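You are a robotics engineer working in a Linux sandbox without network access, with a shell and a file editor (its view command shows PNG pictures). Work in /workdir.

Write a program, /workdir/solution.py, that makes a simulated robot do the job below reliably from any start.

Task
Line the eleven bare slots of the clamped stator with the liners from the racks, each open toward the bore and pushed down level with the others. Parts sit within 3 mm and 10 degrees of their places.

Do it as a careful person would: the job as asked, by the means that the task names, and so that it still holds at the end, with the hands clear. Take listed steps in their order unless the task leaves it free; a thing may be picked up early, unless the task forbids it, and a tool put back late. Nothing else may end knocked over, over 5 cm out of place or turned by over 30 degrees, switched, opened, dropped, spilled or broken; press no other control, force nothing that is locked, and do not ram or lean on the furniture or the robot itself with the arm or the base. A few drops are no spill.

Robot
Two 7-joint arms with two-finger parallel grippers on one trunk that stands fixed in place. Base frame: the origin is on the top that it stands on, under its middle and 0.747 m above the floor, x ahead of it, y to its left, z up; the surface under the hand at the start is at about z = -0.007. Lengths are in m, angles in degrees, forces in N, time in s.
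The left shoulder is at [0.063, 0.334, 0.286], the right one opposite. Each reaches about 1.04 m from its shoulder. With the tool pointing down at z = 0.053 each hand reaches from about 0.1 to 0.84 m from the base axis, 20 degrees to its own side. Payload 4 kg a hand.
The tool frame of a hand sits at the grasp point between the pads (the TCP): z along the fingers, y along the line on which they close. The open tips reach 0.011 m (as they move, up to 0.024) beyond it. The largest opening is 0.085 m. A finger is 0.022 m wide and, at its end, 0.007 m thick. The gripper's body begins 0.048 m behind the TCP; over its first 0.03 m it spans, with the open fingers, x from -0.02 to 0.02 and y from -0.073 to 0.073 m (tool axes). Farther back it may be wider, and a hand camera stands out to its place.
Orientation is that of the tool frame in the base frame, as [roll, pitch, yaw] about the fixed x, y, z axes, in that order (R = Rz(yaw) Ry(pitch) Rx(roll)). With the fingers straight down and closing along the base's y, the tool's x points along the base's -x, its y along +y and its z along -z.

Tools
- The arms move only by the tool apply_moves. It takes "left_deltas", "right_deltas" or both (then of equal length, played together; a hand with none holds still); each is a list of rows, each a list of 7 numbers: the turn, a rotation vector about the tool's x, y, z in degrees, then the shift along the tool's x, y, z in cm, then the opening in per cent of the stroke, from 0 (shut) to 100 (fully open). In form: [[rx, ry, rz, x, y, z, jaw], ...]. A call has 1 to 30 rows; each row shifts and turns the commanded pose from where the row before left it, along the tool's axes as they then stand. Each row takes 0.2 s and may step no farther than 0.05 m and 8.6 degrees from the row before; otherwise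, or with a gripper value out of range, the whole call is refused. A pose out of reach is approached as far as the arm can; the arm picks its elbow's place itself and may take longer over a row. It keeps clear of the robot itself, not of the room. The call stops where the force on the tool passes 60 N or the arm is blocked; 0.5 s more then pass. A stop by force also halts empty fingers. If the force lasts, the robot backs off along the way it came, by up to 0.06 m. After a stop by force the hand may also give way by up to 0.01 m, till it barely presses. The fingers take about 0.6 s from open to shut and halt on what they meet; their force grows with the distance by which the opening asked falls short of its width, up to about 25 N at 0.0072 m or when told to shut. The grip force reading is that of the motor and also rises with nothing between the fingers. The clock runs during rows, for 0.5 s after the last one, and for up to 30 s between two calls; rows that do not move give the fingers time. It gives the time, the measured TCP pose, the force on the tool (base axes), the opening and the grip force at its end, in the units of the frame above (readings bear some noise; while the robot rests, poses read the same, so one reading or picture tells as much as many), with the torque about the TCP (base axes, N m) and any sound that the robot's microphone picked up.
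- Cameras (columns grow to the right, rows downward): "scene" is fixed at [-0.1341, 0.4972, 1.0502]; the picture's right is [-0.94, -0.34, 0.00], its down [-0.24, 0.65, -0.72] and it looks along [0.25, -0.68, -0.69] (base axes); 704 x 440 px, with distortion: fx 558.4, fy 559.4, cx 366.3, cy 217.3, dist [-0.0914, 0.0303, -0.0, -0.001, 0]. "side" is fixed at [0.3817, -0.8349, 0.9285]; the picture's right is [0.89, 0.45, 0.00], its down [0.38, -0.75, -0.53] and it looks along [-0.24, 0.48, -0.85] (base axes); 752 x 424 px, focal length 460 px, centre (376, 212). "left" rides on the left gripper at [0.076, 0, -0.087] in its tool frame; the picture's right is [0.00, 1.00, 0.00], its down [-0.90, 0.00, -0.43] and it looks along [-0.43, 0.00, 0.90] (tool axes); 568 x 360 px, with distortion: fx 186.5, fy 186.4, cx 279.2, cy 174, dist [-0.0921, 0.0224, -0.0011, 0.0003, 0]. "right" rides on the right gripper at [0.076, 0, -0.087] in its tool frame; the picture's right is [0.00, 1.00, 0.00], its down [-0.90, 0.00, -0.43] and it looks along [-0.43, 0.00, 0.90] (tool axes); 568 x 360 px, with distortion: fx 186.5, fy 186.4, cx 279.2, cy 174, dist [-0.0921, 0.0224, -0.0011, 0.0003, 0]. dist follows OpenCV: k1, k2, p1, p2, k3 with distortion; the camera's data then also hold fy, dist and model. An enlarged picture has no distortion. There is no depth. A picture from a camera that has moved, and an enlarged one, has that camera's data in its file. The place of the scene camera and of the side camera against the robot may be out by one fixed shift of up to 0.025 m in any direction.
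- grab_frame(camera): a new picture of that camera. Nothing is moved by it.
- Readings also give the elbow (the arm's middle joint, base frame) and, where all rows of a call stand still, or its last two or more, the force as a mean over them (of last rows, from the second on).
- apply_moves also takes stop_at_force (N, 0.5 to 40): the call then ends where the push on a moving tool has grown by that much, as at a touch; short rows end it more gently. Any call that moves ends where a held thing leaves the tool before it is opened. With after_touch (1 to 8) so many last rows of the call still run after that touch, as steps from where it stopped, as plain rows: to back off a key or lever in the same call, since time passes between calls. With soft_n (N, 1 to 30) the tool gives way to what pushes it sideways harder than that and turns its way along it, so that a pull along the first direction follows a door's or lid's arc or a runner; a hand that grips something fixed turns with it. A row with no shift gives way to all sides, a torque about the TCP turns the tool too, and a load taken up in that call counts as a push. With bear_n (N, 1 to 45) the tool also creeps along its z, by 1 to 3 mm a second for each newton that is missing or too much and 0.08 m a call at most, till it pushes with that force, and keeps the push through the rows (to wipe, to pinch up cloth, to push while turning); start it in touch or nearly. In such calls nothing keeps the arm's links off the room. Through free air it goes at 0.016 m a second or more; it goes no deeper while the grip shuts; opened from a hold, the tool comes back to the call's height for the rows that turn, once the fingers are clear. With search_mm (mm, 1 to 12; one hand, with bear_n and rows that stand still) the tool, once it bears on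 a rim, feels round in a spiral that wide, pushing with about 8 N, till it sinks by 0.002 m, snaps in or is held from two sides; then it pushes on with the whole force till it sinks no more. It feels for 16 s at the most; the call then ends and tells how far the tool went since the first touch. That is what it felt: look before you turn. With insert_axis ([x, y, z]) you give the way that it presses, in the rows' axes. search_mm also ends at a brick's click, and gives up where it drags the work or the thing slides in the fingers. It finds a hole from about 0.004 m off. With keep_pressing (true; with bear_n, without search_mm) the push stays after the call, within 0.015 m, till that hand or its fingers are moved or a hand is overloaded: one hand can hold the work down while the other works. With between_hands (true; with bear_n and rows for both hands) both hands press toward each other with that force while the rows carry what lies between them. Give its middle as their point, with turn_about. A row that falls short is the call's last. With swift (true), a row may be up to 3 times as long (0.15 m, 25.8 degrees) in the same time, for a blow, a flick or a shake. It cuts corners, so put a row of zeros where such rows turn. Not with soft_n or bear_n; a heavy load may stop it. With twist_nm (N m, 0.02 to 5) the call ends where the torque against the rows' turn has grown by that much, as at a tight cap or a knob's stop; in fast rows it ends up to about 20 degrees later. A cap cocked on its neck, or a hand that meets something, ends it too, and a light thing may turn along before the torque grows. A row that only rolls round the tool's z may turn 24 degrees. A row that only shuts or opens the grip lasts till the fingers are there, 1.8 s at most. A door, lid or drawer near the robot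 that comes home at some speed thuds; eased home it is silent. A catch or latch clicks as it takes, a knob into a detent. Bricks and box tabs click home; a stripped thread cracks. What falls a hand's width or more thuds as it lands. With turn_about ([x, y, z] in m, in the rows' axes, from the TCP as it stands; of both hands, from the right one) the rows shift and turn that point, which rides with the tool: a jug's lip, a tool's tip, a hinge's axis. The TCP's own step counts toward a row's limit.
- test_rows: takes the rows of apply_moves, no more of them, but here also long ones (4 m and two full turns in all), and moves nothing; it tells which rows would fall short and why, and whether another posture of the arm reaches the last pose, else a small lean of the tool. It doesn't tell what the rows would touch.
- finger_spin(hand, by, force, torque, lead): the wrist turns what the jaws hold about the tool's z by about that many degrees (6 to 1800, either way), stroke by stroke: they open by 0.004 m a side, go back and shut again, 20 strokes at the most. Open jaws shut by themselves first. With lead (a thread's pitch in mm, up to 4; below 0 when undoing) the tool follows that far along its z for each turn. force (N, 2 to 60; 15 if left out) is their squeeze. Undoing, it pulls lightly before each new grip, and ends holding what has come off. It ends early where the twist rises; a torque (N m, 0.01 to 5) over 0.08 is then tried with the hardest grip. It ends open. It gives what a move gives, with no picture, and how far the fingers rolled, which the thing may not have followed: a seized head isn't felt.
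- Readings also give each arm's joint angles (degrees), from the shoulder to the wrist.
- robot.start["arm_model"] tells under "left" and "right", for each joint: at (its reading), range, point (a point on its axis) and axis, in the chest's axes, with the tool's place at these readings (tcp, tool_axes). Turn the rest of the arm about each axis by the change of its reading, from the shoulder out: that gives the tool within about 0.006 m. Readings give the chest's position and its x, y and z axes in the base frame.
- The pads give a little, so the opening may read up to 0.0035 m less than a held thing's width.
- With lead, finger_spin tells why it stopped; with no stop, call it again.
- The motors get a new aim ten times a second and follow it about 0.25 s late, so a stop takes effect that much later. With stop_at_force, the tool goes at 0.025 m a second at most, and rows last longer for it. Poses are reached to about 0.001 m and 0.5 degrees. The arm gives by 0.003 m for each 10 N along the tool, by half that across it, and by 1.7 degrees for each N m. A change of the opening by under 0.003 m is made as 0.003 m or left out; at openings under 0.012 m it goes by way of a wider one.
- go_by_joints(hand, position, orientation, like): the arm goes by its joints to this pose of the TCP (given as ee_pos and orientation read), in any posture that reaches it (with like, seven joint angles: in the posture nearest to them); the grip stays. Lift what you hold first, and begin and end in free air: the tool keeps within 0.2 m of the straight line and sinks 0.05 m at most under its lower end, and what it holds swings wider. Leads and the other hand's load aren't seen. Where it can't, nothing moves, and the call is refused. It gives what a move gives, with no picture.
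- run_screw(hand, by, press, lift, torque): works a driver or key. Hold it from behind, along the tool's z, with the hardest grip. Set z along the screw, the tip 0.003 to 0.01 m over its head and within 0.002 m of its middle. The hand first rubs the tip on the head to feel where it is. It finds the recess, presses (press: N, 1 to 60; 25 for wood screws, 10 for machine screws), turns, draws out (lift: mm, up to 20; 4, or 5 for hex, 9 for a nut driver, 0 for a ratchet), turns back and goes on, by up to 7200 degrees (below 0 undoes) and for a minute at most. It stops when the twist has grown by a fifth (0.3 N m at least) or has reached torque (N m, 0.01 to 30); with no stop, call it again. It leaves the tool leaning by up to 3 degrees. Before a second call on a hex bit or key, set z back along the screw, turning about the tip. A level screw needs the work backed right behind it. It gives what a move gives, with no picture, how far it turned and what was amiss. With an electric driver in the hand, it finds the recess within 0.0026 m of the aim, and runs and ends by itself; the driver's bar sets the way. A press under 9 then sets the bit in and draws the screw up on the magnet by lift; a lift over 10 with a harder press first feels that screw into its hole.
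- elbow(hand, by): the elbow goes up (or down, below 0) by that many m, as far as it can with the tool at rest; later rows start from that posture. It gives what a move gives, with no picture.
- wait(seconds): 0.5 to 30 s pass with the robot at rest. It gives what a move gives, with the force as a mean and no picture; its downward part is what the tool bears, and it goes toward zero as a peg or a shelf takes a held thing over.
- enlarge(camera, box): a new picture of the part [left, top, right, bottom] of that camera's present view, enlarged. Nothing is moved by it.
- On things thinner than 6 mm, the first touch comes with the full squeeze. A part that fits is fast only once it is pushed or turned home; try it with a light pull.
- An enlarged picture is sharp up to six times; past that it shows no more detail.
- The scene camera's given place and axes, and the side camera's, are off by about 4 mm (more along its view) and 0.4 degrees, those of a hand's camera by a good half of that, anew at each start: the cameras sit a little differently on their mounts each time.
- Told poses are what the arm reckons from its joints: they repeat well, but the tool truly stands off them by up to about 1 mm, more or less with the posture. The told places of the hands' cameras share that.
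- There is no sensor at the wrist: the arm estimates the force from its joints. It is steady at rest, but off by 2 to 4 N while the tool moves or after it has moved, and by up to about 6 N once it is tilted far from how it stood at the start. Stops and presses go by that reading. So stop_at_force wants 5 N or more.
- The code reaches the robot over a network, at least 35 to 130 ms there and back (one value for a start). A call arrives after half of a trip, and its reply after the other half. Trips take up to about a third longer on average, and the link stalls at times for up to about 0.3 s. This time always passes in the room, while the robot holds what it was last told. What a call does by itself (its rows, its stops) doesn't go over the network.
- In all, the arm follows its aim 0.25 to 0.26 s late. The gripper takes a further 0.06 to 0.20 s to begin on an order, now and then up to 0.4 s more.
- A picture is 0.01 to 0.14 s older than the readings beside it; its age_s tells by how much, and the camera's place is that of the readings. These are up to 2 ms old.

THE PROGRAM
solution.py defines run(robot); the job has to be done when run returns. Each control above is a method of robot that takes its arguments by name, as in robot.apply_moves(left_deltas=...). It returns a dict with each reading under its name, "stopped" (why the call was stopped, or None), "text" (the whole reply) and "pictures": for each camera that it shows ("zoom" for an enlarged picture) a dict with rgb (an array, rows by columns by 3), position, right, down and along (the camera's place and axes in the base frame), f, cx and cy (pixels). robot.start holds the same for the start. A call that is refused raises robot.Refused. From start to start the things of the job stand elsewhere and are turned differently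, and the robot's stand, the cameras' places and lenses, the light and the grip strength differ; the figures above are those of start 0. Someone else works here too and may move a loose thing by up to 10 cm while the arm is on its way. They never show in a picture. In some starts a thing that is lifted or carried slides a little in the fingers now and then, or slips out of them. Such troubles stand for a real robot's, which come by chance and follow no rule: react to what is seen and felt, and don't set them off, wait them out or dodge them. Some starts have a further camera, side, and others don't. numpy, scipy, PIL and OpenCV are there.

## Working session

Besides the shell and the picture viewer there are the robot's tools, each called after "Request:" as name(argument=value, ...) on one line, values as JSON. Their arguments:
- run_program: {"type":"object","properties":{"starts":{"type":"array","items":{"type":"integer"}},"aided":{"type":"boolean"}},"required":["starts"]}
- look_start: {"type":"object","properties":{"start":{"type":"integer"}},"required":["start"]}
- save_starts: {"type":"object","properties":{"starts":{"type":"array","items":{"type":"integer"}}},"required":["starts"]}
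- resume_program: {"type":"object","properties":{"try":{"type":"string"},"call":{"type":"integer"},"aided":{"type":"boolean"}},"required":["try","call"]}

Start 0 reads:
time: 0.0
left_ee_pos: [0.4595, -0.0093, 0.3788]
left_orientation: [180.0, 0.0, 180.0]
left_wrist_force: [0.0, 0.0, 0.0]
left_ft_torque: [0.0, 0.0, 0.0]
left_grip_width: 0.0851
left_gripper_force: 0.1
left_joint angles: [40.5, 30.2, 0.8, 52.6, -0.4, 97.1, 140.1]
left_elbow: [0.2251, 0.196, 0.6489]
right_ee_pos: [0.062, -0.6771, 0.3531]
right_orientation: [-179.9, 0.2, -179.9]
right_wrist_force: [0.0, 0.0, 0.0]
right_ft_torque: [0.0, 0.0, 0.0]
right_grip_width: 0.0851
right_gripper_force: 0.0
right_joint angles: [-80.7, 4.5, 10.3, 93.3, -1.0, 82.1, -88.8]
right_elbow: [0.06, -0.3649, 0.7051]
chest position: [-0.0, -0.0002, 0.2857]
chest axes: [[1.0, 0.0001, 0.0], [-0.0001, 1.0, 0.0], [0.0, 0.0, 1.0]]
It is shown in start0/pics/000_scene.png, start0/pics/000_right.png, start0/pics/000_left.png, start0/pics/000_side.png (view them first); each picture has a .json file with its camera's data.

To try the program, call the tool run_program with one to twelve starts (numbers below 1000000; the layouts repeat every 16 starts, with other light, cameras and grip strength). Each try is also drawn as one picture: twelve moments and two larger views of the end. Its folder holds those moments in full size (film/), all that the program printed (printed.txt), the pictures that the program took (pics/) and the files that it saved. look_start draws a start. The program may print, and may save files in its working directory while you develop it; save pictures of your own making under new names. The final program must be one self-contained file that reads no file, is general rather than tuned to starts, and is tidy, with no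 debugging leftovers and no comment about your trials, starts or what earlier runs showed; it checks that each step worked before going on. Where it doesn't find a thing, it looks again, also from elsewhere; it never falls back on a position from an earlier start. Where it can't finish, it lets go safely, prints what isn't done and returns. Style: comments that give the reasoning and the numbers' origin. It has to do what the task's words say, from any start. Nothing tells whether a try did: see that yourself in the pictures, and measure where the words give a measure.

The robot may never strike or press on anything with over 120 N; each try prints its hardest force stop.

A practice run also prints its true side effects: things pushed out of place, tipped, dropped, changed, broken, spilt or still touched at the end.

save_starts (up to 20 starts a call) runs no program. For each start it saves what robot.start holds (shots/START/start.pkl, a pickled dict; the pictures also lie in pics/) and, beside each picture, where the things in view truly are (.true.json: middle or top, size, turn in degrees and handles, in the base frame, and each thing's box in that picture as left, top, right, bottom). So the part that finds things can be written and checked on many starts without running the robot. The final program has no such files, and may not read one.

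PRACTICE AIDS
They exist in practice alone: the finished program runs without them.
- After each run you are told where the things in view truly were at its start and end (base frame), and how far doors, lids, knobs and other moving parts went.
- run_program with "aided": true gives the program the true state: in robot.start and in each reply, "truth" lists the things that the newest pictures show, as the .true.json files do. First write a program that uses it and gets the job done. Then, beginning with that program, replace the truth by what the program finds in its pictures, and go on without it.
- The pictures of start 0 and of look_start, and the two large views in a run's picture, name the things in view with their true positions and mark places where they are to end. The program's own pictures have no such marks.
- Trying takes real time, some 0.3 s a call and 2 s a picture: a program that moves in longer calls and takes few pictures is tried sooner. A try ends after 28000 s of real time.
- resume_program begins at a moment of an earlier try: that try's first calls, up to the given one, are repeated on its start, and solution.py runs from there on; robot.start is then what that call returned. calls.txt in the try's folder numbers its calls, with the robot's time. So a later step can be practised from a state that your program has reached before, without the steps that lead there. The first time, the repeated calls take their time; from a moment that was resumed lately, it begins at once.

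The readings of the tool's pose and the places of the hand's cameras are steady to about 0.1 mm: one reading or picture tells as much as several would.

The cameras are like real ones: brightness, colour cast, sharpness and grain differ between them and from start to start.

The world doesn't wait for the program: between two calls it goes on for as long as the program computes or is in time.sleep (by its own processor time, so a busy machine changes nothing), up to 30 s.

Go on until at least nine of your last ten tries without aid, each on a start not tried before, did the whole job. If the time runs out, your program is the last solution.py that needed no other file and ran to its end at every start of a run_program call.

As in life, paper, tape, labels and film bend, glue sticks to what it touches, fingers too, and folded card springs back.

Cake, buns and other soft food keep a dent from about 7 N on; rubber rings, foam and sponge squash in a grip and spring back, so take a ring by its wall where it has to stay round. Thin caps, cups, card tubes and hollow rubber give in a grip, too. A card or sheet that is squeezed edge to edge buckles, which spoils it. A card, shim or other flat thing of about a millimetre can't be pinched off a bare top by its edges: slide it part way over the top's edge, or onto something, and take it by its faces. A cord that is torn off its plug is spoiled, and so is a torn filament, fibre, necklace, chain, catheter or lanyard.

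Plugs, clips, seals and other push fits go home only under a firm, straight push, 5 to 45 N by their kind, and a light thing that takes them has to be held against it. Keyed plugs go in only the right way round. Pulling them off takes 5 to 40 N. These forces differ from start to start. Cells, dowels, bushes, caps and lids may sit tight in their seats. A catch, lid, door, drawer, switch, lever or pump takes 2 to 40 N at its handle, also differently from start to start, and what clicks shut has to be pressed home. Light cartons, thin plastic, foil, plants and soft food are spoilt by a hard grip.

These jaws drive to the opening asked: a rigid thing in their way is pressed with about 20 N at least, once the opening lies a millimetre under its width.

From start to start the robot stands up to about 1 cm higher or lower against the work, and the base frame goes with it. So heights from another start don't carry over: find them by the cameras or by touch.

```bash
cd /workdir && ls -laR . | head -50 && for f in start0/pics/*.json; do echo $f; cat $f; echo; done; nproc; free -g
```

```text
.:
total 16
drwxr-xr-x  4 agent agent 4096 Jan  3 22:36 .
drwxr-xr-x 22 root  root  4096 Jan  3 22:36 ..
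drwxr-xr-x  2 agent agent 4096 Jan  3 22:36 pics
drwxr-xr-x  3 agent agent 4096 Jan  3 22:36 start0

./pics:
total 8
drwxr-xr-x 2 agent agent 4096 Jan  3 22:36 .
drwxr-xr-x 4 agent agent 4096 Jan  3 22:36 ..

./start0:
total 12
drwxr-xr-x 3 agent agent 4096 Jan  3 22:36 .
drwxr-xr-x 4 agent agent 4096 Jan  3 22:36 ..
drwxr-xr-x 2 agent agent 4096 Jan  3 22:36 pics

./start0/pics:
total 1516
drwxr-xr-x 2 agent agent   4096 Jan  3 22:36 .
drwxr-xr-x 3 agent agent   4096 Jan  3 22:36 ..
-rw-r--r-- 1 agent agent    277 Jan  1  1970 000_left.json
-rw-r--r-- 1 agent agent 327877 Jan  1  1970 000_left.png
-rw-r--r-- 1 agent agent    278 Jan  1  1970 000_right.json
-rw-r--r-- 1 agent agent 243085 Jan  1  1970 000_right.png
-rw-r--r-- 1 agent agent    276 Jan  1  1970 000_scene.json
-rw-r--r-- 1 agent agent 454673 Jan  1  1970 000_scene.png
-rw-r--r-- 1 agent agent    198 Jan  1  1970 000_side.json
-rw-r--r-- 1 agent agent 490843 Jan  1  1970 000_side.png
start0/pics/000_left.json
{"position": [0.3827, -0.0079, 0.4666], "right": [0.0013, 1.0, -0.0008], "down": [0.9034, -0.0007, 0.4289], "along": [0.4289, -0.0013, -0.9034], "f": 186.5, "cx": 279.2, "cy": 174.0, "fy": 186.4, "dist": [-0.0921, 0.0224, -0.0011, 0.0003, 0], "model": "radial", "age_s": 0.038}
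start0/pics/000_right.json
{"position": [-0.0147, -0.6772, 0.4401], "right": [-0.0018, 1.0, -0.0028], "down": [0.9022, 0.0028, 0.4313], "along": [0.4313, -0.0018, -0.9022], "f": 186.5, "cx": 279.2, "cy": 174.0, "fy": 186.4, "dist": [-0.0921, 0.0224, -0.0011, 0.0003, 0], "model": "radial", "age_s": 0.021}
start0/pics/000_scene.json
{"position": [-0.1341, 0.4972, 1.0502], "right": [-0.9391, -0.3436, 0.0], "down": [-0.2388, 0.6526, -0.7191], "along": [0.2471, -0.6753, -0.6949], "f": 558.4, "cx": 366.3, "cy": 217.3, "fy": 559.4, "dist": [-0.0914, 0.0303, -0.0, -0.001, 0], "model": "radial", "age_s": 0.049}
start0/pics/000_side.json
{"position": [0.3817, -0.8349, 0.9285], "right": [0.8913, 0.4535, 0.0], "down": [0.3832, -0.7532, -0.5347], "along": [-0.2425, 0.4765, -0.8451], "f": 459.7, "cx": 376.0, "cy": 212.0, "age_s": 0.025}
2
               total        used        free      shared  buff/cache   available
Mem:               3           0           3           0           0           3
Swap:              0           0           0
```

View /workdir/start0/pics/000_scene.png

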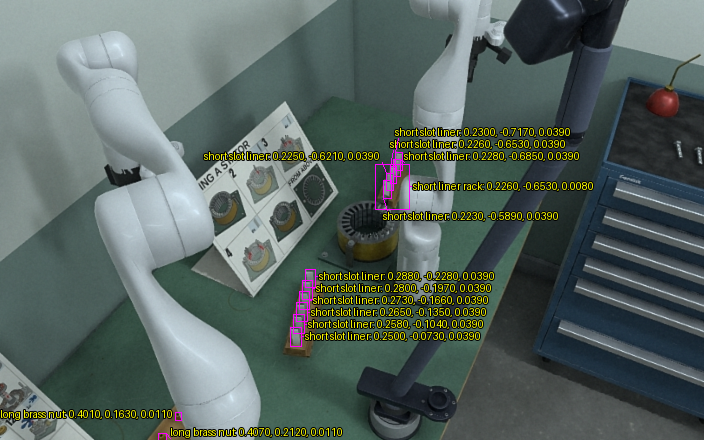

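View /workdir/start0/pics/000_left.png

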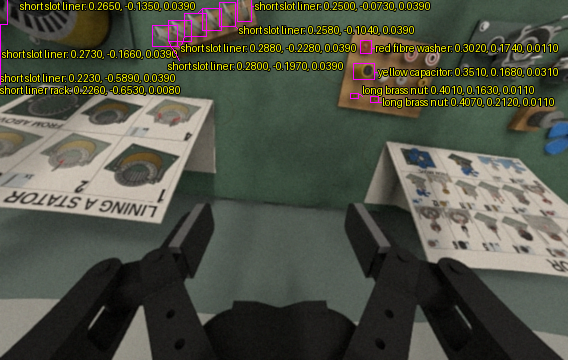

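View /workdir/start0/pics/000_right.png

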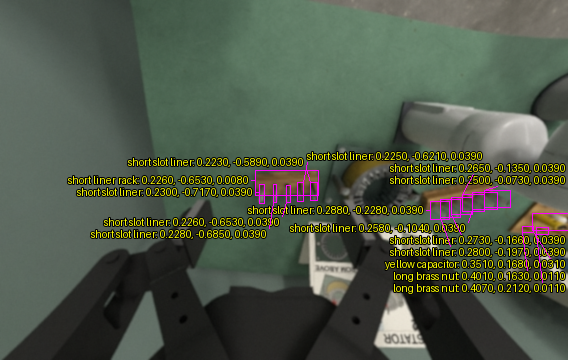

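View /workdir/start0/pics/000_side.png

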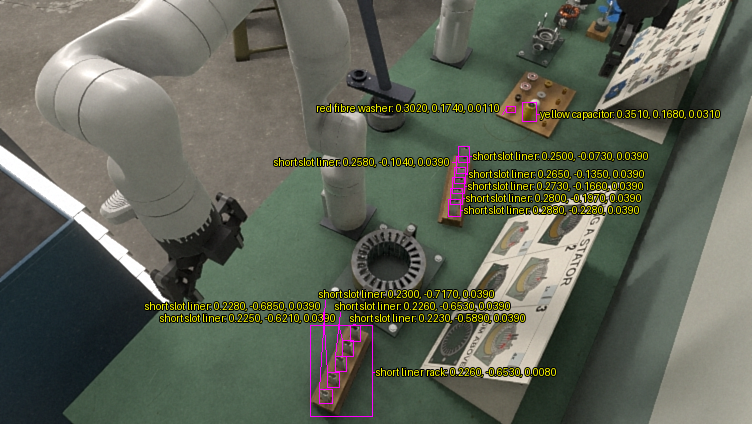

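Request:
save_starts(starts=[0,1,2,3,4,5,6,7,8,9,10,11,12,13,14,15])

```text
shots/0: start.pkl, pics/000_scene.true.json, pics/000_right.true.json, pics/000_left.true.json, pics/000_side.true.json
shots/1: start.pkl, pics/000_scene.true.json, pics/000_right.true.json, pics/000_left.true.json, pics/000_side.true.json
shots/2: start.pkl, pics/000_scene.true.json, pics/000_right.true.json, pics/000_left.true.json, pics/000_side.true.json
shots/3: start.pkl, pics/000_scene.true.json, pics/000_right.true.json, pics/000_left.true.json, pics/000_side.true.json
shots/4: start.pkl, pics/000_scene.true.json, pics/000_right.true.json, pics/000_left.true.json, pics/000_side.true.json
shots/5: start.pkl, pics/000_scene.true.json, pics/000_right.true.json, pics/000_left.true.json, pics/000_side.true.json
shots/6: start.pkl, pics/000_scene.true.json, pics/000_right.true.json, pics/000_left.true.json, pics/000_side.true.json
shots/7: start.pkl, pics/000_scene.true.json, pics/000_right.true.json, pics/000_left.true.json, pics/000_side.true.json
shots/8: start.pkl, pics/000_scene.true.json, pics/000_right.true.json, pics/000_left.true.json, pics/000_side.true.json
shots/9: start.pkl, pics/000_scene.true.json, pics/000_right.true.json, pics/000_left.true.json, pics/000_side.true.json
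shots/10: start.pkl, pics/000_scene.true.json, pics/000_right.true.json, pics/000_left.true.json, pics/000_side.true.json
shots/11: start.pkl, pics/000_scene.true.json, pics/000_right.true.json, pics/000_left.true.json, pics/000_side.true.json
shots/12: start.pkl, pics/000_scene.true.json, pics/000_right.true.json, pics/000_left.true.json, pics/000_side.true.json
shots/13: start.pkl, pics/000_scene.true.json, pics/000_right.true.json, pics/000_left.true.json, pics/000_side.true.json
shots/14: start.pkl, pics/000_scene.true.json, pics/000_right.true.json, pics/000_left.true.json, pics/000_side.true.json
shots/15: start.pkl, pics/000_scene.true.json, pics/000_right.true.json, pics/000_left.true.json, pics/000_side.true.json
```

```bash
cd /workdir && ls shots/0 shots/0/pics && cat shots/0/pics/000_side.true.json | head -150; python3 -c "
import pickle
d=pickle.load(open('shots/0/start.pkl','rb'))
for k,v in d.items():
    if k=='pictures':
        for c,p in v.items(): print(c,{a:(b if a!='rgb' else b.shape) for a,b in p.items()})
    else: print(k,':',v)
"; python3 --version; python3 -c "import cv2,scipy,numpy;print(cv2.__version__,scipy.__version__,numpy.__version__)"; pip list 2>/dev/null
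```

```text
shots/0:
pics
start.pkl

shots/0/pics:
000_left.json
000_left.png
000_left.true.json
000_right.json
000_right.png
000_right.true.json
000_scene.json
000_scene.png
000_scene.true.json
000_side.json
000_side.png
000_side.true.json
{"time_s": 0.0, "things": [{"name": "short slot liner", "centre": [0.25, -0.073, 0.039], "size": [0.009, 0.018, 0.076], "yaw": -76.0, "tilt": 0, "foot_top_z": [0.001, 0.077], "box": [458, 146, 469, 162]}, {"name": "short slot liner", "centre": [0.258, -0.104, 0.039], "size": [0.009, 0.018, 0.076], "yaw": -76.0, "tilt": 0, "foot_top_z": [0.001, 0.077], "box": [456, 156, 467, 173]}, {"name": "short slot liner", "centre": [0.265, -0.135, 0.039], "size": [0.009, 0.018, 0.076], "yaw": -76.0, "tilt": 0, "foot_top_z": [0.001, 0.077], "box": [454, 167, 465, 183]}, {"name": "short slot liner", "centre": [0.273, -0.166, 0.039], "size": [0.009, 0.018, 0.076], "yaw": -76.0, "tilt": 0, "foot_top_z": [0.001, 0.077], "box": [452, 177, 464, 193]}, {"name": "short slot liner", "centre": [0.28, -0.197, 0.039], "size": [0.009, 0.018, 0.076], "yaw": -76.0, "tilt": 0, "foot_top_z": [0.001, 0.077], "box": [450, 188, 462, 204]}, {"name": "short slot liner", "centre": [0.288, -0.228, 0.039], "size": [0.009, 0.018, 0.076], "yaw": -76.0, "tilt": 0, "foot_top_z": [0.001, 0.077], "box": [448, 199, 460, 216]}, {"name": "short slot liner", "centre": [0.223, -0.589, 0.039], "size": [0.009, 0.018, 0.076], "yaw": -87.0, "tilt": 0, "foot_top_z": [0.001, 0.077], "box": [350, 325, 360, 341]}, {"name": "short slot liner", "centre": [0.225, -0.621, 0.039], "size": [0.009, 0.018, 0.076], "yaw": -87.0, "tilt": 0, "foot_top_z": [0.001, 0.077], "box": [342, 340, 353, 356]}, {"name": "short slot liner", "centre": [0.226, -0.653, 0.039], "size": [0.009, 0.018, 0.076], "yaw": -87.0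, "tilt": 0, "foot_top_z": [0.001, 0.077], "box": [335, 356, 346, 371]}, {"name": "short slot liner", "centre": [0.228, -0.685, 0.039], "size": [0.009, 0.018, 0.076], "yaw": -87.0, "tilt": 0, "foot_top_z": [0.001, 0.077], "box": [327, 372, 339, 387]}, {"name": "short slot liner", "centre": [0.23, -0.717, 0.039], "size": [0.009, 0.018, 0.076], "yaw": -87.0, "tilt": 0, "foot_top_z": [0.001, 0.077], "box": [319, 389, 332, 403]}, {"name": "short liner rack", "centre": [0.226, -0.653, 0.008], "size": [0.16, 0.06, 0.03], "yaw": -87.0, "tilt": 0, "foot_top_z": [-0.007, 0.023], "box": [310, 325, 372, 416]}, {"name": "yellow capacitor", "centre": [0.351, 0.168, 0.031], "size": [0.025, 0.025, 0.056], "yaw": -96.0, "tilt": 0, "foot_top_z": [0.003, 0.059], "box": [522, 102, 536, 121]}, {"name": "long brass nut", "centre": [0.401, 0.163, 0.011], "size": [0.01, 0.012, 0.016], "yaw": -96.0, "tilt": 0, "foot_top_z": [0.003, 0.019]}, {"name": "long brass nut", "centre": [0.407, 0.212, 0.011], "size": [0.01, 0.012, 0.016], "yaw": -96.0, "tilt": 0, "foot_top_z": [0.003, 0.019]}, {"name": "red fibre washer", "centre": [0.302, 0.174, 0.011], "size": [0.024, 0.024, 0.002], "yaw": -96.0, "tilt": 0, "foot_top_z": [0.01, 0.012], "box": [506, 106, 515, 112]}]}stopped : None
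text : time: 0.0
left_ee_pos: [0.4595, -0.0093, 0.3788]
left_orientation: [180.0, 0.0, 180.0]
left_wrist_force: [0.0, 0.0, 0.0]
left_ft_torque: [0.0, 0.0, 0.0]
left_grip_width: 0.0851
left_gripper_force: 0.1
left_joint angles: [40.5, 30.2, 0.8, 52.6, -0.4, 97.1, 140.1]
left_elbow: [0.2251, 0.196, 0.6489]
right_ee_pos: [0.062, -0.6771, 0.3531]
right_orientation: [-179.9, 0.2, -179.9]
right_wrist_force: [0.0, 0.0, 0.0]
right_ft_torque: [0.0, 0.0, 0.0]
right_grip_width: 0.0851
right_gripper_force: 0.0
right_joint angles: [-80.7, 4.5, 10.3, 93.3, -1.0, 82.1, -88.8]
right_elbow: [0.06, -0.3649, 0.7051]
chest position: [-0.0, -0.0002, 0.2857]
chest axes: [[1.0, 0.0001, 0.0], [-0.0001, 1.0, 0.0], [0.0, 0.0, 1.0]]
time : 0.0
left_ee_pos : [0.4595, -0.0093, 0.3788]
left_orientation : [180.0, 0.0, 180.0]
left_wrist_force : [0.0, 0.0, 0.0]
left_ft_torque : [0.0, 0.0, 0.0]
left_grip_width : 0.0851
left_gripper_force : 0.1
left_joint angles : [40.5, 30.2, 0.8, 52.6, -0.4, 97.1, 140.1]
left_elbow : [0.2251, 0.196, 0.6489]
right_ee_pos : [0.062, -0.6771, 0.3531]
right_orientation : [-179.9, 0.2, -179.9]
right_wrist_force : [0.0, 0.0, 0.0]
right_ft_torque : [0.0, 0.0, 0.0]
right_grip_width : 0.0851
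right_gripper_force : 0.0
right_joint angles : [-80.7, 4.5, 10.3, 93.3, -1.0, 82.1, -88.8]
right_elbow : [0.06, -0.3649, 0.7051]
chest position : [-0.0, -0.0002, 0.2857]
chest axes : [[1.0, 0.0001, 0.0], [-0.0001, 1.0, 0.0], [0.0, 0.0, 1.0]]
scene {'position': array([-0.1341,  0.4972,  1.0502]), 'right': array([-0.9391, -0.3436,  0.    ]), 'down': array([-0.2388,  0.6526, -0.7191]), 'along': array([ 0.2471, -0.6753, -0.6949]), 'f': 558.4, 'cx': 366.3, 'cy': 217.3, 'fy': 559.4, 'dist': array([-0.0914,  0.0303, -0.    , -0.001 ,  0.    ]), 'model': 'radial', 'age_s': 0.049, 'rgb': (440, 704, 3)}
right {'position': array([-0.0147, -0.6772,  0.4401]), 'right': array([-0.0018,  1.    , -0.0028]), 'down': array([0.9022, 0.0028, 0.4313]), 'along': array([ 0.4313, -0.0018, -0.9022]), 'f': 186.5, 'cx': 279.2, 'cy': 174.0, 'fy': 186.4, 'dist': array([-0.0921,  0.0224, -0.0011,  0.0003,  0.    ]), 'model': 'radial', 'age_s': 0.021, 'rgb': (360, 568, 3)}
left {'position': array([ 0.3827, -0.0079,  0.4666]), 'right': array([ 1.3e-03,  1.0e+00, -8.0e-04]), 'down': array([ 9.034e-01, -7.000e-04,  4.289e-01]), 'along': array([ 0.4289, -0.0013, -0.9034]), 'f': 186.5, 'cx': 279.2, 'cy': 174.0, 'fy': 186.4, 'dist': array([-0.0921,  0.0224, -0.0011,  0.0003,  0.    ]), 'model': 'radial', 'age_s': 0.038, 'rgb': (360, 568, 3)}
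side {'position': array([ 0.3817, -0.8349,  0.9285]), 'right': array([0.8913, 0.4535, 0.    ]), 'down': array([ 0.3832, -0.7532, -0.5347]), 'along': array([-0.2425,  0.4765, -0.8451]), 'f': 459.7, 'cx': 376.0, 'cy': 212.0, 'age_s': 0.025, 'rgb': (424, 752, 3)}
arm_model : {'left': {'at': [40.54, 30.24, 0.78, 52.61, -0.39, 97.12, 140.12], 'range': [[-175.0, 175.0], [-126.0, 126.0], [-175.0, 175.0], [2.0, 145.0], [-175.0, 175.0], [-117.0, 117.0], [-175.0, 175.0]], 'point': [[0.06, 0.33, -0.1283], [0.0635, 0.3341, 0.0], [0.1481, 0.2701, 0.1818], [0.2246, 0.1963, 0.3635], [0.3791, 0.0587, 0.3895], [0.4596, -0.0089, 0.4027], [0.4595, -0.0091, 0.2352]], 'axis': [[0.0, 0.0, -1.0], [0.65, 0.7599, 0.0], [0.3827, -0.3273, 0.864], [0.6411, 0.7675, 0.0068], [0.7609, -0.6367, 0.1247], [0.6417, 0.7669, 0.0001], [0.0005, -0.0004, -1.0]], 'slides': [False, False, False, False, False, False, False], 'tcp': [0.4596, -0.0091, 0.0932], 'tool_axes': [[-1.0, 0.0006, -0.0005], [0.0006, 1.0, -0.0004], [0.0005, -0.0004, -1.0]]}, 'right': {'at': [-80.66, 4.54, 10.34, 93.31, -1.0, 82.11, -88.76], 'range': [[-175.0, 175.0], [-126.0, 126.0], [-175.0, 175.0], [2.0, 145.0], [-175.0, 175.0], [-117.0, 117.0], [-175.0, 175.0]], 'point': [[0.06, -0.33, -0.1283], [0.0547, -0.3309, 0.0], [0.0511, -0.3483, 0.2098], [0.0602, -0.3649, 0.4194], [0.0627, -0.5715, 0.3911], [0.0609, -0.6764, 0.3768], [0.0616, -0.6768, 0.2093]], 'axis': [[0.0, 0.0, 1.0], [0.9868, 0.1623, 0.0], [-0.0128, 0.0781, -0.9969], [0.9998, -0.0169, -0.0142], [0.0187, 0.9906, 0.1353], [0.9998, -0.0193, 0.0032], [-0.0031, 0.0021, 1.0]], 'slides': [False, False, False, False, False, False, False], 'tcp': [0.062, -0.6771, 0.0673], 'tool_axes': [[-1.0, -0.0023, -0.0031], [-0.0023, 1.0, -0.0021], [0.0031, -0.0021, -1.0]]}}
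Python 3.13.15
4.12.0 1.16.1 2.3.5
```

```bash
cd /workdir && python3 -c "
import pickle,json,glob
for s in range(16):
    d=pickle.load(open(f'shots/{s}/start.pkl','rb'))
    print('==',s,'L',d['left_ee_pos'],d['left_orientation'],'R',d['right_ee_pos'],d['right_orientation'],list(d['pictures']), d['pictures']['scene']['position'], d['pictures']['right']['f'], d['pictures']['right']['rgb'].shape)
    seen={}
    for f in glob.glob(f'shots/{s}/pics/*.true.json'):
        for t in json.load(open(f))['things']:
            seen[(t['name'],tuple(t['centre']))]=t
    ls=[t for t in seen.values() if 'slot liner' in t['name']]
    ls.sort(key=lambda t:t['centre'][1])
    print('  liners',len(ls),set((t['name'],tuple(t['size']),tuple(t['foot_top_z'])) for t in ls))
    print('   ',[(t['centre'][0],t['centre'][1],t['yaw']) for t in ls])
    for t in seen.values():
        if 'slot liner' not in t['name'] and ('rack' in t['name'] or 'stat' in t['name']): print('  ',{k:v for k,v in t.items() if k!='box'})
    print('   others',sorted(set(t['name'] for t in seen.values())))
"
python3 -c "
from PIL import Image
for cam in ['scene','side','right','left']:
  ims=[Image.open(f'/workdir/shots/{s}/pics/000_{cam}.png').resize((500,312)) for s in range(16)]
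  W=Image.new('RGB',(2000,1248))
  for i,im in enumerate(ims): W.paste(im,(i%4*500,i//4*312))
  W.save(f'/workdir/pics/all_{cam}.png')
"
```

```text
== 0 L [0.4595, -0.0093, 0.3788] [180.0, 0.0, 180.0] R [0.062, -0.6771, 0.3531] [-179.9, 0.2, -179.9] ['scene', 'right', 'left', 'side'] [-0.1341  0.4972  1.0502] 186.5 (360, 568, 3)
  liners 11 {('short slot liner', (0.009, 0.018, 0.076), (0.001, 0.077))}
    [(0.23, -0.717, -87.0), (0.228, -0.685, -87.0), (0.226, -0.653, -87.0), (0.225, -0.621, -87.0), (0.223, -0.589, -87.0), (0.288, -0.228, -76.0), (0.28, -0.197, -76.0), (0.273, -0.166, -76.0), (0.265, -0.135, -76.0), (0.258, -0.104, -76.0), (0.25, -0.073, -76.0)]
   {'name': 'short liner rack', 'centre': [0.226, -0.653, 0.008], 'size': [0.16, 0.06, 0.03], 'yaw': -87.0, 'tilt': 0, 'foot_top_z': [-0.007, 0.023]}
   others ['long brass nut', 'red fibre washer', 'short liner rack', 'short slot liner', 'yellow capacitor']
== 1 L [0.4503, 0.5178, 0.3393] [180.0, 0.0, -180.0] R [0.3749, 0.0351, 0.2526] [179.8, 0.0, 179.9] ['scene', 'right', 'left', 'side'] [-0.7781  1.1116  1.1607] 186.5 (360, 568, 3)
  liners 11 {('short slot liner', (0.009, 0.018, 0.076), (0.005, 0.081))}
    [(0.225, -0.244, -104.0), (0.233, -0.213, -104.0), (0.241, -0.182, -104.0), (0.249, -0.151, -104.0), (0.257, -0.12, -104.0), (0.232, 0.275, -77.0), (0.225, 0.306, -77.0), (0.218, 0.337, -77.0), (0.21, 0.368, -77.0), (0.203, 0.4, -77.0), (0.195, 0.431, -77.0)]
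   {'name': 'short liner rack', 'centre': [0.241, -0.182, 0.012], 'size': [0.16, 0.06, 0.03], 'yaw': -104.0, 'tilt': 0, 'foot_top_z': [-0.003, 0.027]}
   others ['lining leaflet', 'long brass nut', 'short liner rack', 'short slot liner', 'yellow capacitor']
== 2 L [0.4528, -0.0793, 0.3592] [-180.0, 0.0, -180.0] R [0.4076, -0.4766, 0.3412] [-180.0, 0.0, -180.0] ['scene', 'right', 'left', 'side'] [0.5016 0.5234 0.6147] 186.5 (360, 568, 3)
  liners 11 {('short slot liner', (0.009, 0.018, 0.076), (0.007, 0.083))}
    [(0.236, -0.512, -88.0), (0.235, -0.48, -88.0), (0.234, -0.448, -88.0), (0.232, -0.416, -88.0), (0.231, -0.384, -88.0), (0.207, 0.04, -100.0), (0.212, 0.071, -100.0), (0.218, 0.103, -100.0), (0.223, 0.134, -100.0), (0.229, 0.166, -100.0), (0.234, 0.197, -100.0)]
   {'name': 'short liner rack', 'centre': [0.234, -0.448, 0.014], 'size': [0.16, 0.06, 0.03], 'yaw': -88.0, 'tilt': 0, 'foot_top_z': [-0.001, 0.029]}
   others ['lining leaflet', 'short liner rack', 'short slot liner']
== 3 L [0.4588, -0.0303, 0.3679] [-179.9, 0.0, 180.0] R [0.1729, -0.6615, 0.3129] [-179.9, 0.0, -179.9] ['scene', 'right', 'left', 'side'] [-0.027   0.2868  0.716 ] 186.5 (360, 568, 3)
  liners 11 {('short slot liner', (0.009, 0.018, 0.076), (-0.001, 0.075))}
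    [(0.344, -0.662, -65.0), (0.33, -0.633, -65.0), (0.317, -0.604, -65.0), (0.304, -0.575, -65.0), (0.29, -0.546, -65.0), (0.333, -0.149, -55.0), (0.315, -0.123, -55.0), (0.296, -0.097, -55.0), (0.278, -0.071, -55.0), (0.259, -0.044, -55.0), (0.241, -0.018, -55.0)]
   {'name': 'short liner rack', 'centre': [0.317, -0.604, 0.006], 'size': [0.16, 0.06, 0.03], 'yaw': -65.0, 'tilt': 0, 'foot_top_z': [-0.009, 0.021]}
   {'name': 'long liner rack', 'centre': [0.287, -0.084, 0.006], 'size': [0.192, 0.06, 0.03], 'yaw': -55.0, 'tilt': 0, 'foot_top_z': [-0.009, 0.021]}
   others ['lining leaflet', 'long liner rack', 'short liner rack', 'short slot liner']
== 4 L [0.3599, 0.1087, 0.3609] [180.0, 0.0, 179.9] R [0.4719, -0.2698, 0.2944] [-180.0, 0.0, 179.9] ['scene', 'right', 'left', 'side'] [0.2561 0.9842 0.8706] 186.5 (360, 568, 3)
  liners 11 {('short slot liner', (0.009, 0.018, 0.076), (0.005, 0.081))}
    [(0.187, -0.374, -120.0), (0.203, -0.347, -120.0), (0.219, -0.319, -120.0), (0.235, -0.292, -120.0), (0.251, -0.264, -120.0), (0.244, 0.156, -97.0), (0.249, 0.188, -97.0), (0.253, 0.22, -97.0), (0.257, 0.251, -97.0), (0.261, 0.283, -97.0), (0.265, 0.315, -97.0)]
   {'name': 'short liner rack', 'centre': [0.219, -0.319, 0.012], 'size': [0.16, 0.06, 0.03], 'yaw': -120.0, 'tilt': 0, 'foot_top_z': [-0.003, 0.027]}
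   {'name': 'long liner rack', 'centre': [0.255, 0.235, 0.012], 'size': [0.192, 0.06, 0.03], 'yaw': -97.0, 'tilt': 0, 'foot_top_z': [-0.003, 0.027]}
   others ['lining leaflet', 'long liner rack', 'short liner rack', 'short slot liner']
== 5 L [0.5399, -0.0655, 0.2851] [-180.0, 0.1, -180.0] R [0.2073, -0.7815, 0.2758] [-180.0, 0.0, -180.0] ['scene', 'right', 'left', 'side'] [-1.2196  0.6892  1.3059] 186.5 (360, 568, 3)
  liners 11 {('short slot liner', (0.009, 0.018, 0.076), (0.006, 0.082))}
    [(0.266, -0.657, -69.0), (0.254, -0.627, -69.0), (0.243, -0.597, -69.0), (0.232, -0.567, -69.0), (0.22, -0.538, -69.0), (0.307, -0.085, -60.0), (0.291, -0.057, -60.0), (0.274, -0.029, -60.0), (0.258, -0.002, -60.0), (0.242, 0.026, -60.0), (0.226, 0.053, -60.0)]
   {'name': 'short liner rack', 'centre': [0.243, -0.597, 0.013], 'size': [0.16, 0.06, 0.03], 'yaw': -69.0, 'tilt': 0, 'foot_top_z': [-0.002, 0.028]}
   {'name': 'long liner rack', 'centre': [0.266, -0.016, 0.013], 'size': [0.192, 0.06, 0.03], 'yaw': -60.0, 'tilt': 0, 'foot_top_z': [-0.002, 0.028]}
   others ['lining leaflet', 'long liner rack', 'short liner rack', 'short slot liner']
== 6 L [0.5431, 0.0051, 0.2797] [-180.0, 0.0, 179.9] R [0.4712, -0.4133, 0.3393] [-180.0, 0.0, -180.0] ['scene', 'right', 'left', 'side'] [0.0134 0.4366 0.7371] 186.5 (360, 568, 3)
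  liners 11 {('short slot liner', (0.009, 0.018, 0.076), (0.008, 0.084))}
    [(0.521, -0.339, -67.0), (0.509, -0.309, -67.0), (0.496, -0.28, -67.0), (0.484, -0.25, -67.0), (0.471, -0.221, -67.0), (0.176, 0.016, -42.0), (0.152, 0.038, -42.0), (0.128, 0.059, -42.0), (0.105, 0.081, -42.0), (0.081, 0.102, -42.0), (0.058, 0.124, -42.0)]
   {'name': 'short liner rack', 'centre': [0.496, -0.28, 0.015], 'size': [0.16, 0.06, 0.03], 'yaw': -67.0, 'tilt': 0, 'foot_top_z': [0.0, 0.03]}
   others ['lining leaflet', 'short liner rack', 'short slot liner']
== 7 L [0.4624, 0.523, 0.3597] [179.9, 0.0, 179.9] R [0.3757, 0.0247, 0.2994] [180.0, 0.0, -180.0] ['scene', 'right', 'left', 'side'] [-0.2126  0.098   0.8905] 186.5 (360, 568, 3)
  liners 11 {('short slot liner', (0.009, 0.018, 0.076), (0.005, 0.081))}
    [(0.075, -0.12, -158.0), (0.104, -0.108, -158.0), (0.134, -0.097, -158.0), (0.164, -0.085, -158.0), (0.193, -0.073, -158.0), (0.399, 0.301, -137.0), (0.422, 0.323, -137.0), (0.445, 0.345, -137.0), (0.468, 0.367, -137.0), (0.492, 0.389, -137.0), (0.515, 0.411, -137.0)]
   {'name': 'long liner rack', 'centre': [0.457, 0.356, 0.012], 'size': [0.192, 0.06, 0.03], 'yaw': -137.0, 'tilt': 0, 'foot_top_z': [-0.003, 0.027]}
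   {'name': 'short liner rack', 'centre': [0.134, -0.097, 0.012], 'size': [0.16, 0.06, 0.03], 'yaw': -158.0, 'tilt': 0, 'foot_top_z': [-0.003, 0.027]}
   others ['lining leaflet', 'long liner rack', 'red fibre washer', 'short liner rack', 'short slot liner', 'yellow capacitor']
== 8 L [0.4579, -0.04, 0.3848] [180.0, 0.0, -180.0] R [0.4178, -0.4679, 0.3682] [-179.9, 0.1, 180.0] ['scene', 'right', 'left', 'side'] [ 0.3123 -1.034   0.6767] 186.5 (360, 568, 3)
  liners 11 {('short slot liner', (0.009, 0.018, 0.076), (0.008, 0.084))}
    [(0.509, -0.567, -82.0), (0.505, -0.536, -82.0), (0.5, -0.504, -82.0), (0.496, -0.472, -82.0), (0.492, -0.441, -82.0), (0.21, -0.14, -31.0), (0.182, -0.124, -31.0), (0.155, -0.107, -31.0), (0.127, -0.091, -31.0), (0.1, -0.075, -31.0), (0.073, -0.058, -31.0)]
   {'name': 'short liner rack', 'centre': [0.5, -0.504, 0.015], 'size': [0.16, 0.06, 0.03], 'yaw': -82.0, 'tilt': 0, 'foot_top_z': [0.0, 0.03]}
   others ['lining leaflet', 'short liner rack', 'short slot liner']
== 9 L [0.3911, 0.3776, 0.3772] [180.0, 0.1, 180.0] R [0.3731, -0.047, 0.3032] [180.0, 0.0, -180.0] ['scene', 'right', 'left', 'side'] [0.4218 0.7794 0.6369] 186.5 (360, 568, 3)
  liners 11 {('short slot liner', (0.009, 0.018, 0.076), (0.006, 0.082))}
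    [(0.001, -0.159, -130.0), (0.022, -0.134, -130.0), (0.043, -0.11, -130.0), (0.063, -0.086, -130.0), (0.084, -0.061, -130.0), (0.35, 0.2, -156.0), (0.379, 0.213, -156.0), (0.408, 0.226, -156.0), (0.437, 0.239, -156.0), (0.466, 0.252, -156.0), (0.496, 0.265, -156.0)]
   {'name': 'long liner rack', 'centre': [0.423, 0.233, 0.013], 'size': [0.192, 0.06, 0.03], 'yaw': -156.0, 'tilt': 0, 'foot_top_z': [-0.002, 0.028]}
   {'name': 'short liner rack', 'centre': [0.043, -0.11, 0.013], 'size': [0.16, 0.06, 0.03], 'yaw': -130.0, 'tilt': 0, 'foot_top_z': [-0.002, 0.028]}
   others ['lining leaflet', 'long liner rack', 'short liner rack', 'short slot liner']
== 10 L [0.4577, -0.0462, 0.3756] [180.0, 0.0, 180.0] R [0.5029, -0.4712, 0.3253] [-180.0, 0.0, -180.0] ['scene', 'right', 'left', 'side'] [ 0.3979 -0.6797  0.8535] 186.5 (360, 568, 3)
  liners 11 {('short slot liner', (0.009, 0.018, 0.076), (-0.001, 0.075))}
    [(0.207, -0.452, -107.0), (0.217, -0.421, -107.0), (0.226, -0.391, -107.0), (0.235, -0.36, -107.0), (0.245, -0.329, -107.0), (0.247, 0.049, -102.0), (0.253, 0.081, -102.0), (0.26, 0.112, -102.0), (0.266, 0.144, -102.0), (0.272, 0.175, -102.0), (0.279, 0.206, -102.0)]
   {'name': 'short liner rack', 'centre': [0.226, -0.391, 0.006], 'size': [0.16, 0.06, 0.03], 'yaw': -107.0, 'tilt': 0, 'foot_top_z': [-0.009, 0.021]}
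   others ['lining leaflet', 'short liner rack', 'short slot liner']
== 11 L [0.4592, -0.0061, 0.3792] [-179.9, 0.0, -180.0] R [0.3635, -0.45, 0.3679] [-180.0, 0.0, -180.0] ['scene', 'right', 'left', 'side'] [-0.2207  0.225   0.7909] 186.5 (360, 568, 3)
  liners 11 {('short slot liner', (0.009, 0.018, 0.076), (0.002, 0.078))}
    [(0.458, -0.386, -59.0), (0.442, -0.359, -59.0), (0.425, -0.331, -59.0), (0.409, -0.304, -59.0), (0.392, -0.277, -59.0), (0.177, 0.032, -30.0), (0.149, 0.048, -30.0), (0.121, 0.064, -30.0), (0.094, 0.08, -30.0), (0.066, 0.096, -30.0), (0.038, 0.112, -30.0)]
   {'name': 'short liner rack', 'centre': [0.425, -0.331, 0.009], 'size': [0.16, 0.06, 0.03], 'yaw': -59.0, 'tilt': 0, 'foot_top_z': [-0.006, 0.024]}
   others ['lining leaflet', 'short liner rack', 'short slot liner']
== 12 L [0.543, -0.0172, 0.299] [-180.0, 0.0, -180.0] R [0.4212, -0.3434, 0.2805] [-179.9, 0.0, 179.9] ['scene', 'right', 'left', 'side'] [-0.2367  0.326   0.693 ] 186.5 (360, 568, 3)
  liners 11 {('short slot liner', (0.009, 0.018, 0.076), (0.001, 0.077))}
    [(0.298, -0.419, -77.0), (0.291, -0.387, -77.0), (0.283, -0.356, -77.0), (0.276, -0.325, -77.0), (0.269, -0.294, -77.0), (0.236, 0.062, -86.0), (0.234, 0.094, -86.0), (0.232, 0.126, -86.0), (0.23, 0.158, -86.0), (0.228, 0.19, -86.0), (0.226, 0.222, -86.0)]
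   {'name': 'short liner rack', 'centre': [0.283, -0.356, 0.008], 'size': [0.16, 0.06, 0.03], 'yaw': -77.0, 'tilt': 0, 'foot_top_z': [-0.007, 0.023]}
   others ['lining leaflet', 'short liner rack', 'short slot liner']
== 13 L [0.452, -0.0834, 0.3203] [-180.0, 0.0, 180.0] R [0.1685, -0.6625, 0.3543] [180.0, 0.0, 180.0] ['scene', 'right', 'left', 'side'] [-0.1749  0.3661  1.0203] 186.5 (360, 568, 3)
  liners 11 {('short slot liner', (0.009, 0.018, 0.076), (-0.001, 0.075))}
    [(0.325, -0.699, -68.0), (0.313, -0.669, -68.0), (0.3, -0.64, -68.0), (0.288, -0.61, -68.0), (0.276, -0.58, -68.0), (0.32, -0.171, -79.0), (0.313, -0.14, -79.0), (0.307, -0.108, -79.0), (0.301, -0.077, -79.0), (0.295, -0.046, -79.0), (0.288, -0.014, -79.0)]
   {'name': 'long liner rack', 'centre': [0.304, -0.093, 0.006], 'size': [0.192, 0.06, 0.03], 'yaw': -79.0, 'tilt': 0, 'foot_top_z': [-0.009, 0.021]}
   {'name': 'short liner rack', 'centre': [0.3, -0.64, 0.006], 'size': [0.16, 0.06, 0.03], 'yaw': -68.0, 'tilt': 0, 'foot_top_z': [-0.009, 0.021]}
   others ['lining leaflet', 'long brass nut', 'long liner rack', 'short liner rack', 'short slot liner', 'yellow capacitor']
== 14 L [0.4567, -0.0522, 0.3762] [180.0, 0.0, 179.9] R [0.0624, -0.6762, 0.349] [180.0, 0.0, -179.9] ['scene', 'right', 'left', 'side'] [-0.0916  0.1595  0.8387] 186.5 (360, 568, 3)
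  liners 11 {('short slot liner', (0.009, 0.018, 0.076), (-0.001, 0.075))}
    [(0.262, -0.726, -74.0), (0.253, -0.696, -74.0), (0.244, -0.665, -74.0), (0.236, -0.634, -74.0), (0.227, -0.603, -74.0), (0.316, -0.165, -56.0), (0.298, -0.138, -56.0), (0.28, -0.112, -56.0), (0.262, -0.085, -56.0), (0.244, -0.059, -56.0), (0.226, -0.032, -56.0)]
   {'name': 'short liner rack', 'centre': [0.244, -0.665, 0.006], 'size': [0.16, 0.06, 0.03], 'yaw': -74.0, 'tilt': 0, 'foot_top_z': [-0.009, 0.021]}
   {'name': 'long liner rack', 'centre': [0.271, -0.098, 0.006], 'size': [0.192, 0.06, 0.03], 'yaw': -56.0, 'tilt': 0, 'foot_top_z': [-0.009, 0.021]}
   others ['lining leaflet', 'long liner rack', 'short liner rack', 'short slot liner']
== 15 L [0.5436, -0.0078, 0.3215] [-180.0, 0.0, 180.0] R [0.4438, -0.443, 0.3308] [-179.9, 0.1, -179.9] ['scene', 'right', 'left', 'side'] [-0.0685  0.3611  0.777 ] 186.5 (360, 568, 3)
  liners 11 {('short slot liner', (0.009, 0.018, 0.076), (0.007, 0.083))}
    [(0.356, -0.44, -103.0), (0.363, -0.409, -103.0), (0.371, -0.377, -103.0), (0.378, -0.346, -103.0), (0.386, -0.315, -103.0), (0.179, 0.044, -119.0), (0.195, 0.072, -119.0), (0.211, 0.1, -119.0), (0.227, 0.128, -119.0), (0.242, 0.156, -119.0), (0.258, 0.184, -119.0)]
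   {'name': 'short liner rack', 'centre': [0.371, -0.377, 0.014], 'size': [0.16, 0.06, 0.03], 'yaw': -103.0, 'tilt': 0, 'foot_top_z': [-0.001, 0.029]}
   others ['lining leaflet', 'short liner rack', 'short slot liner']
```

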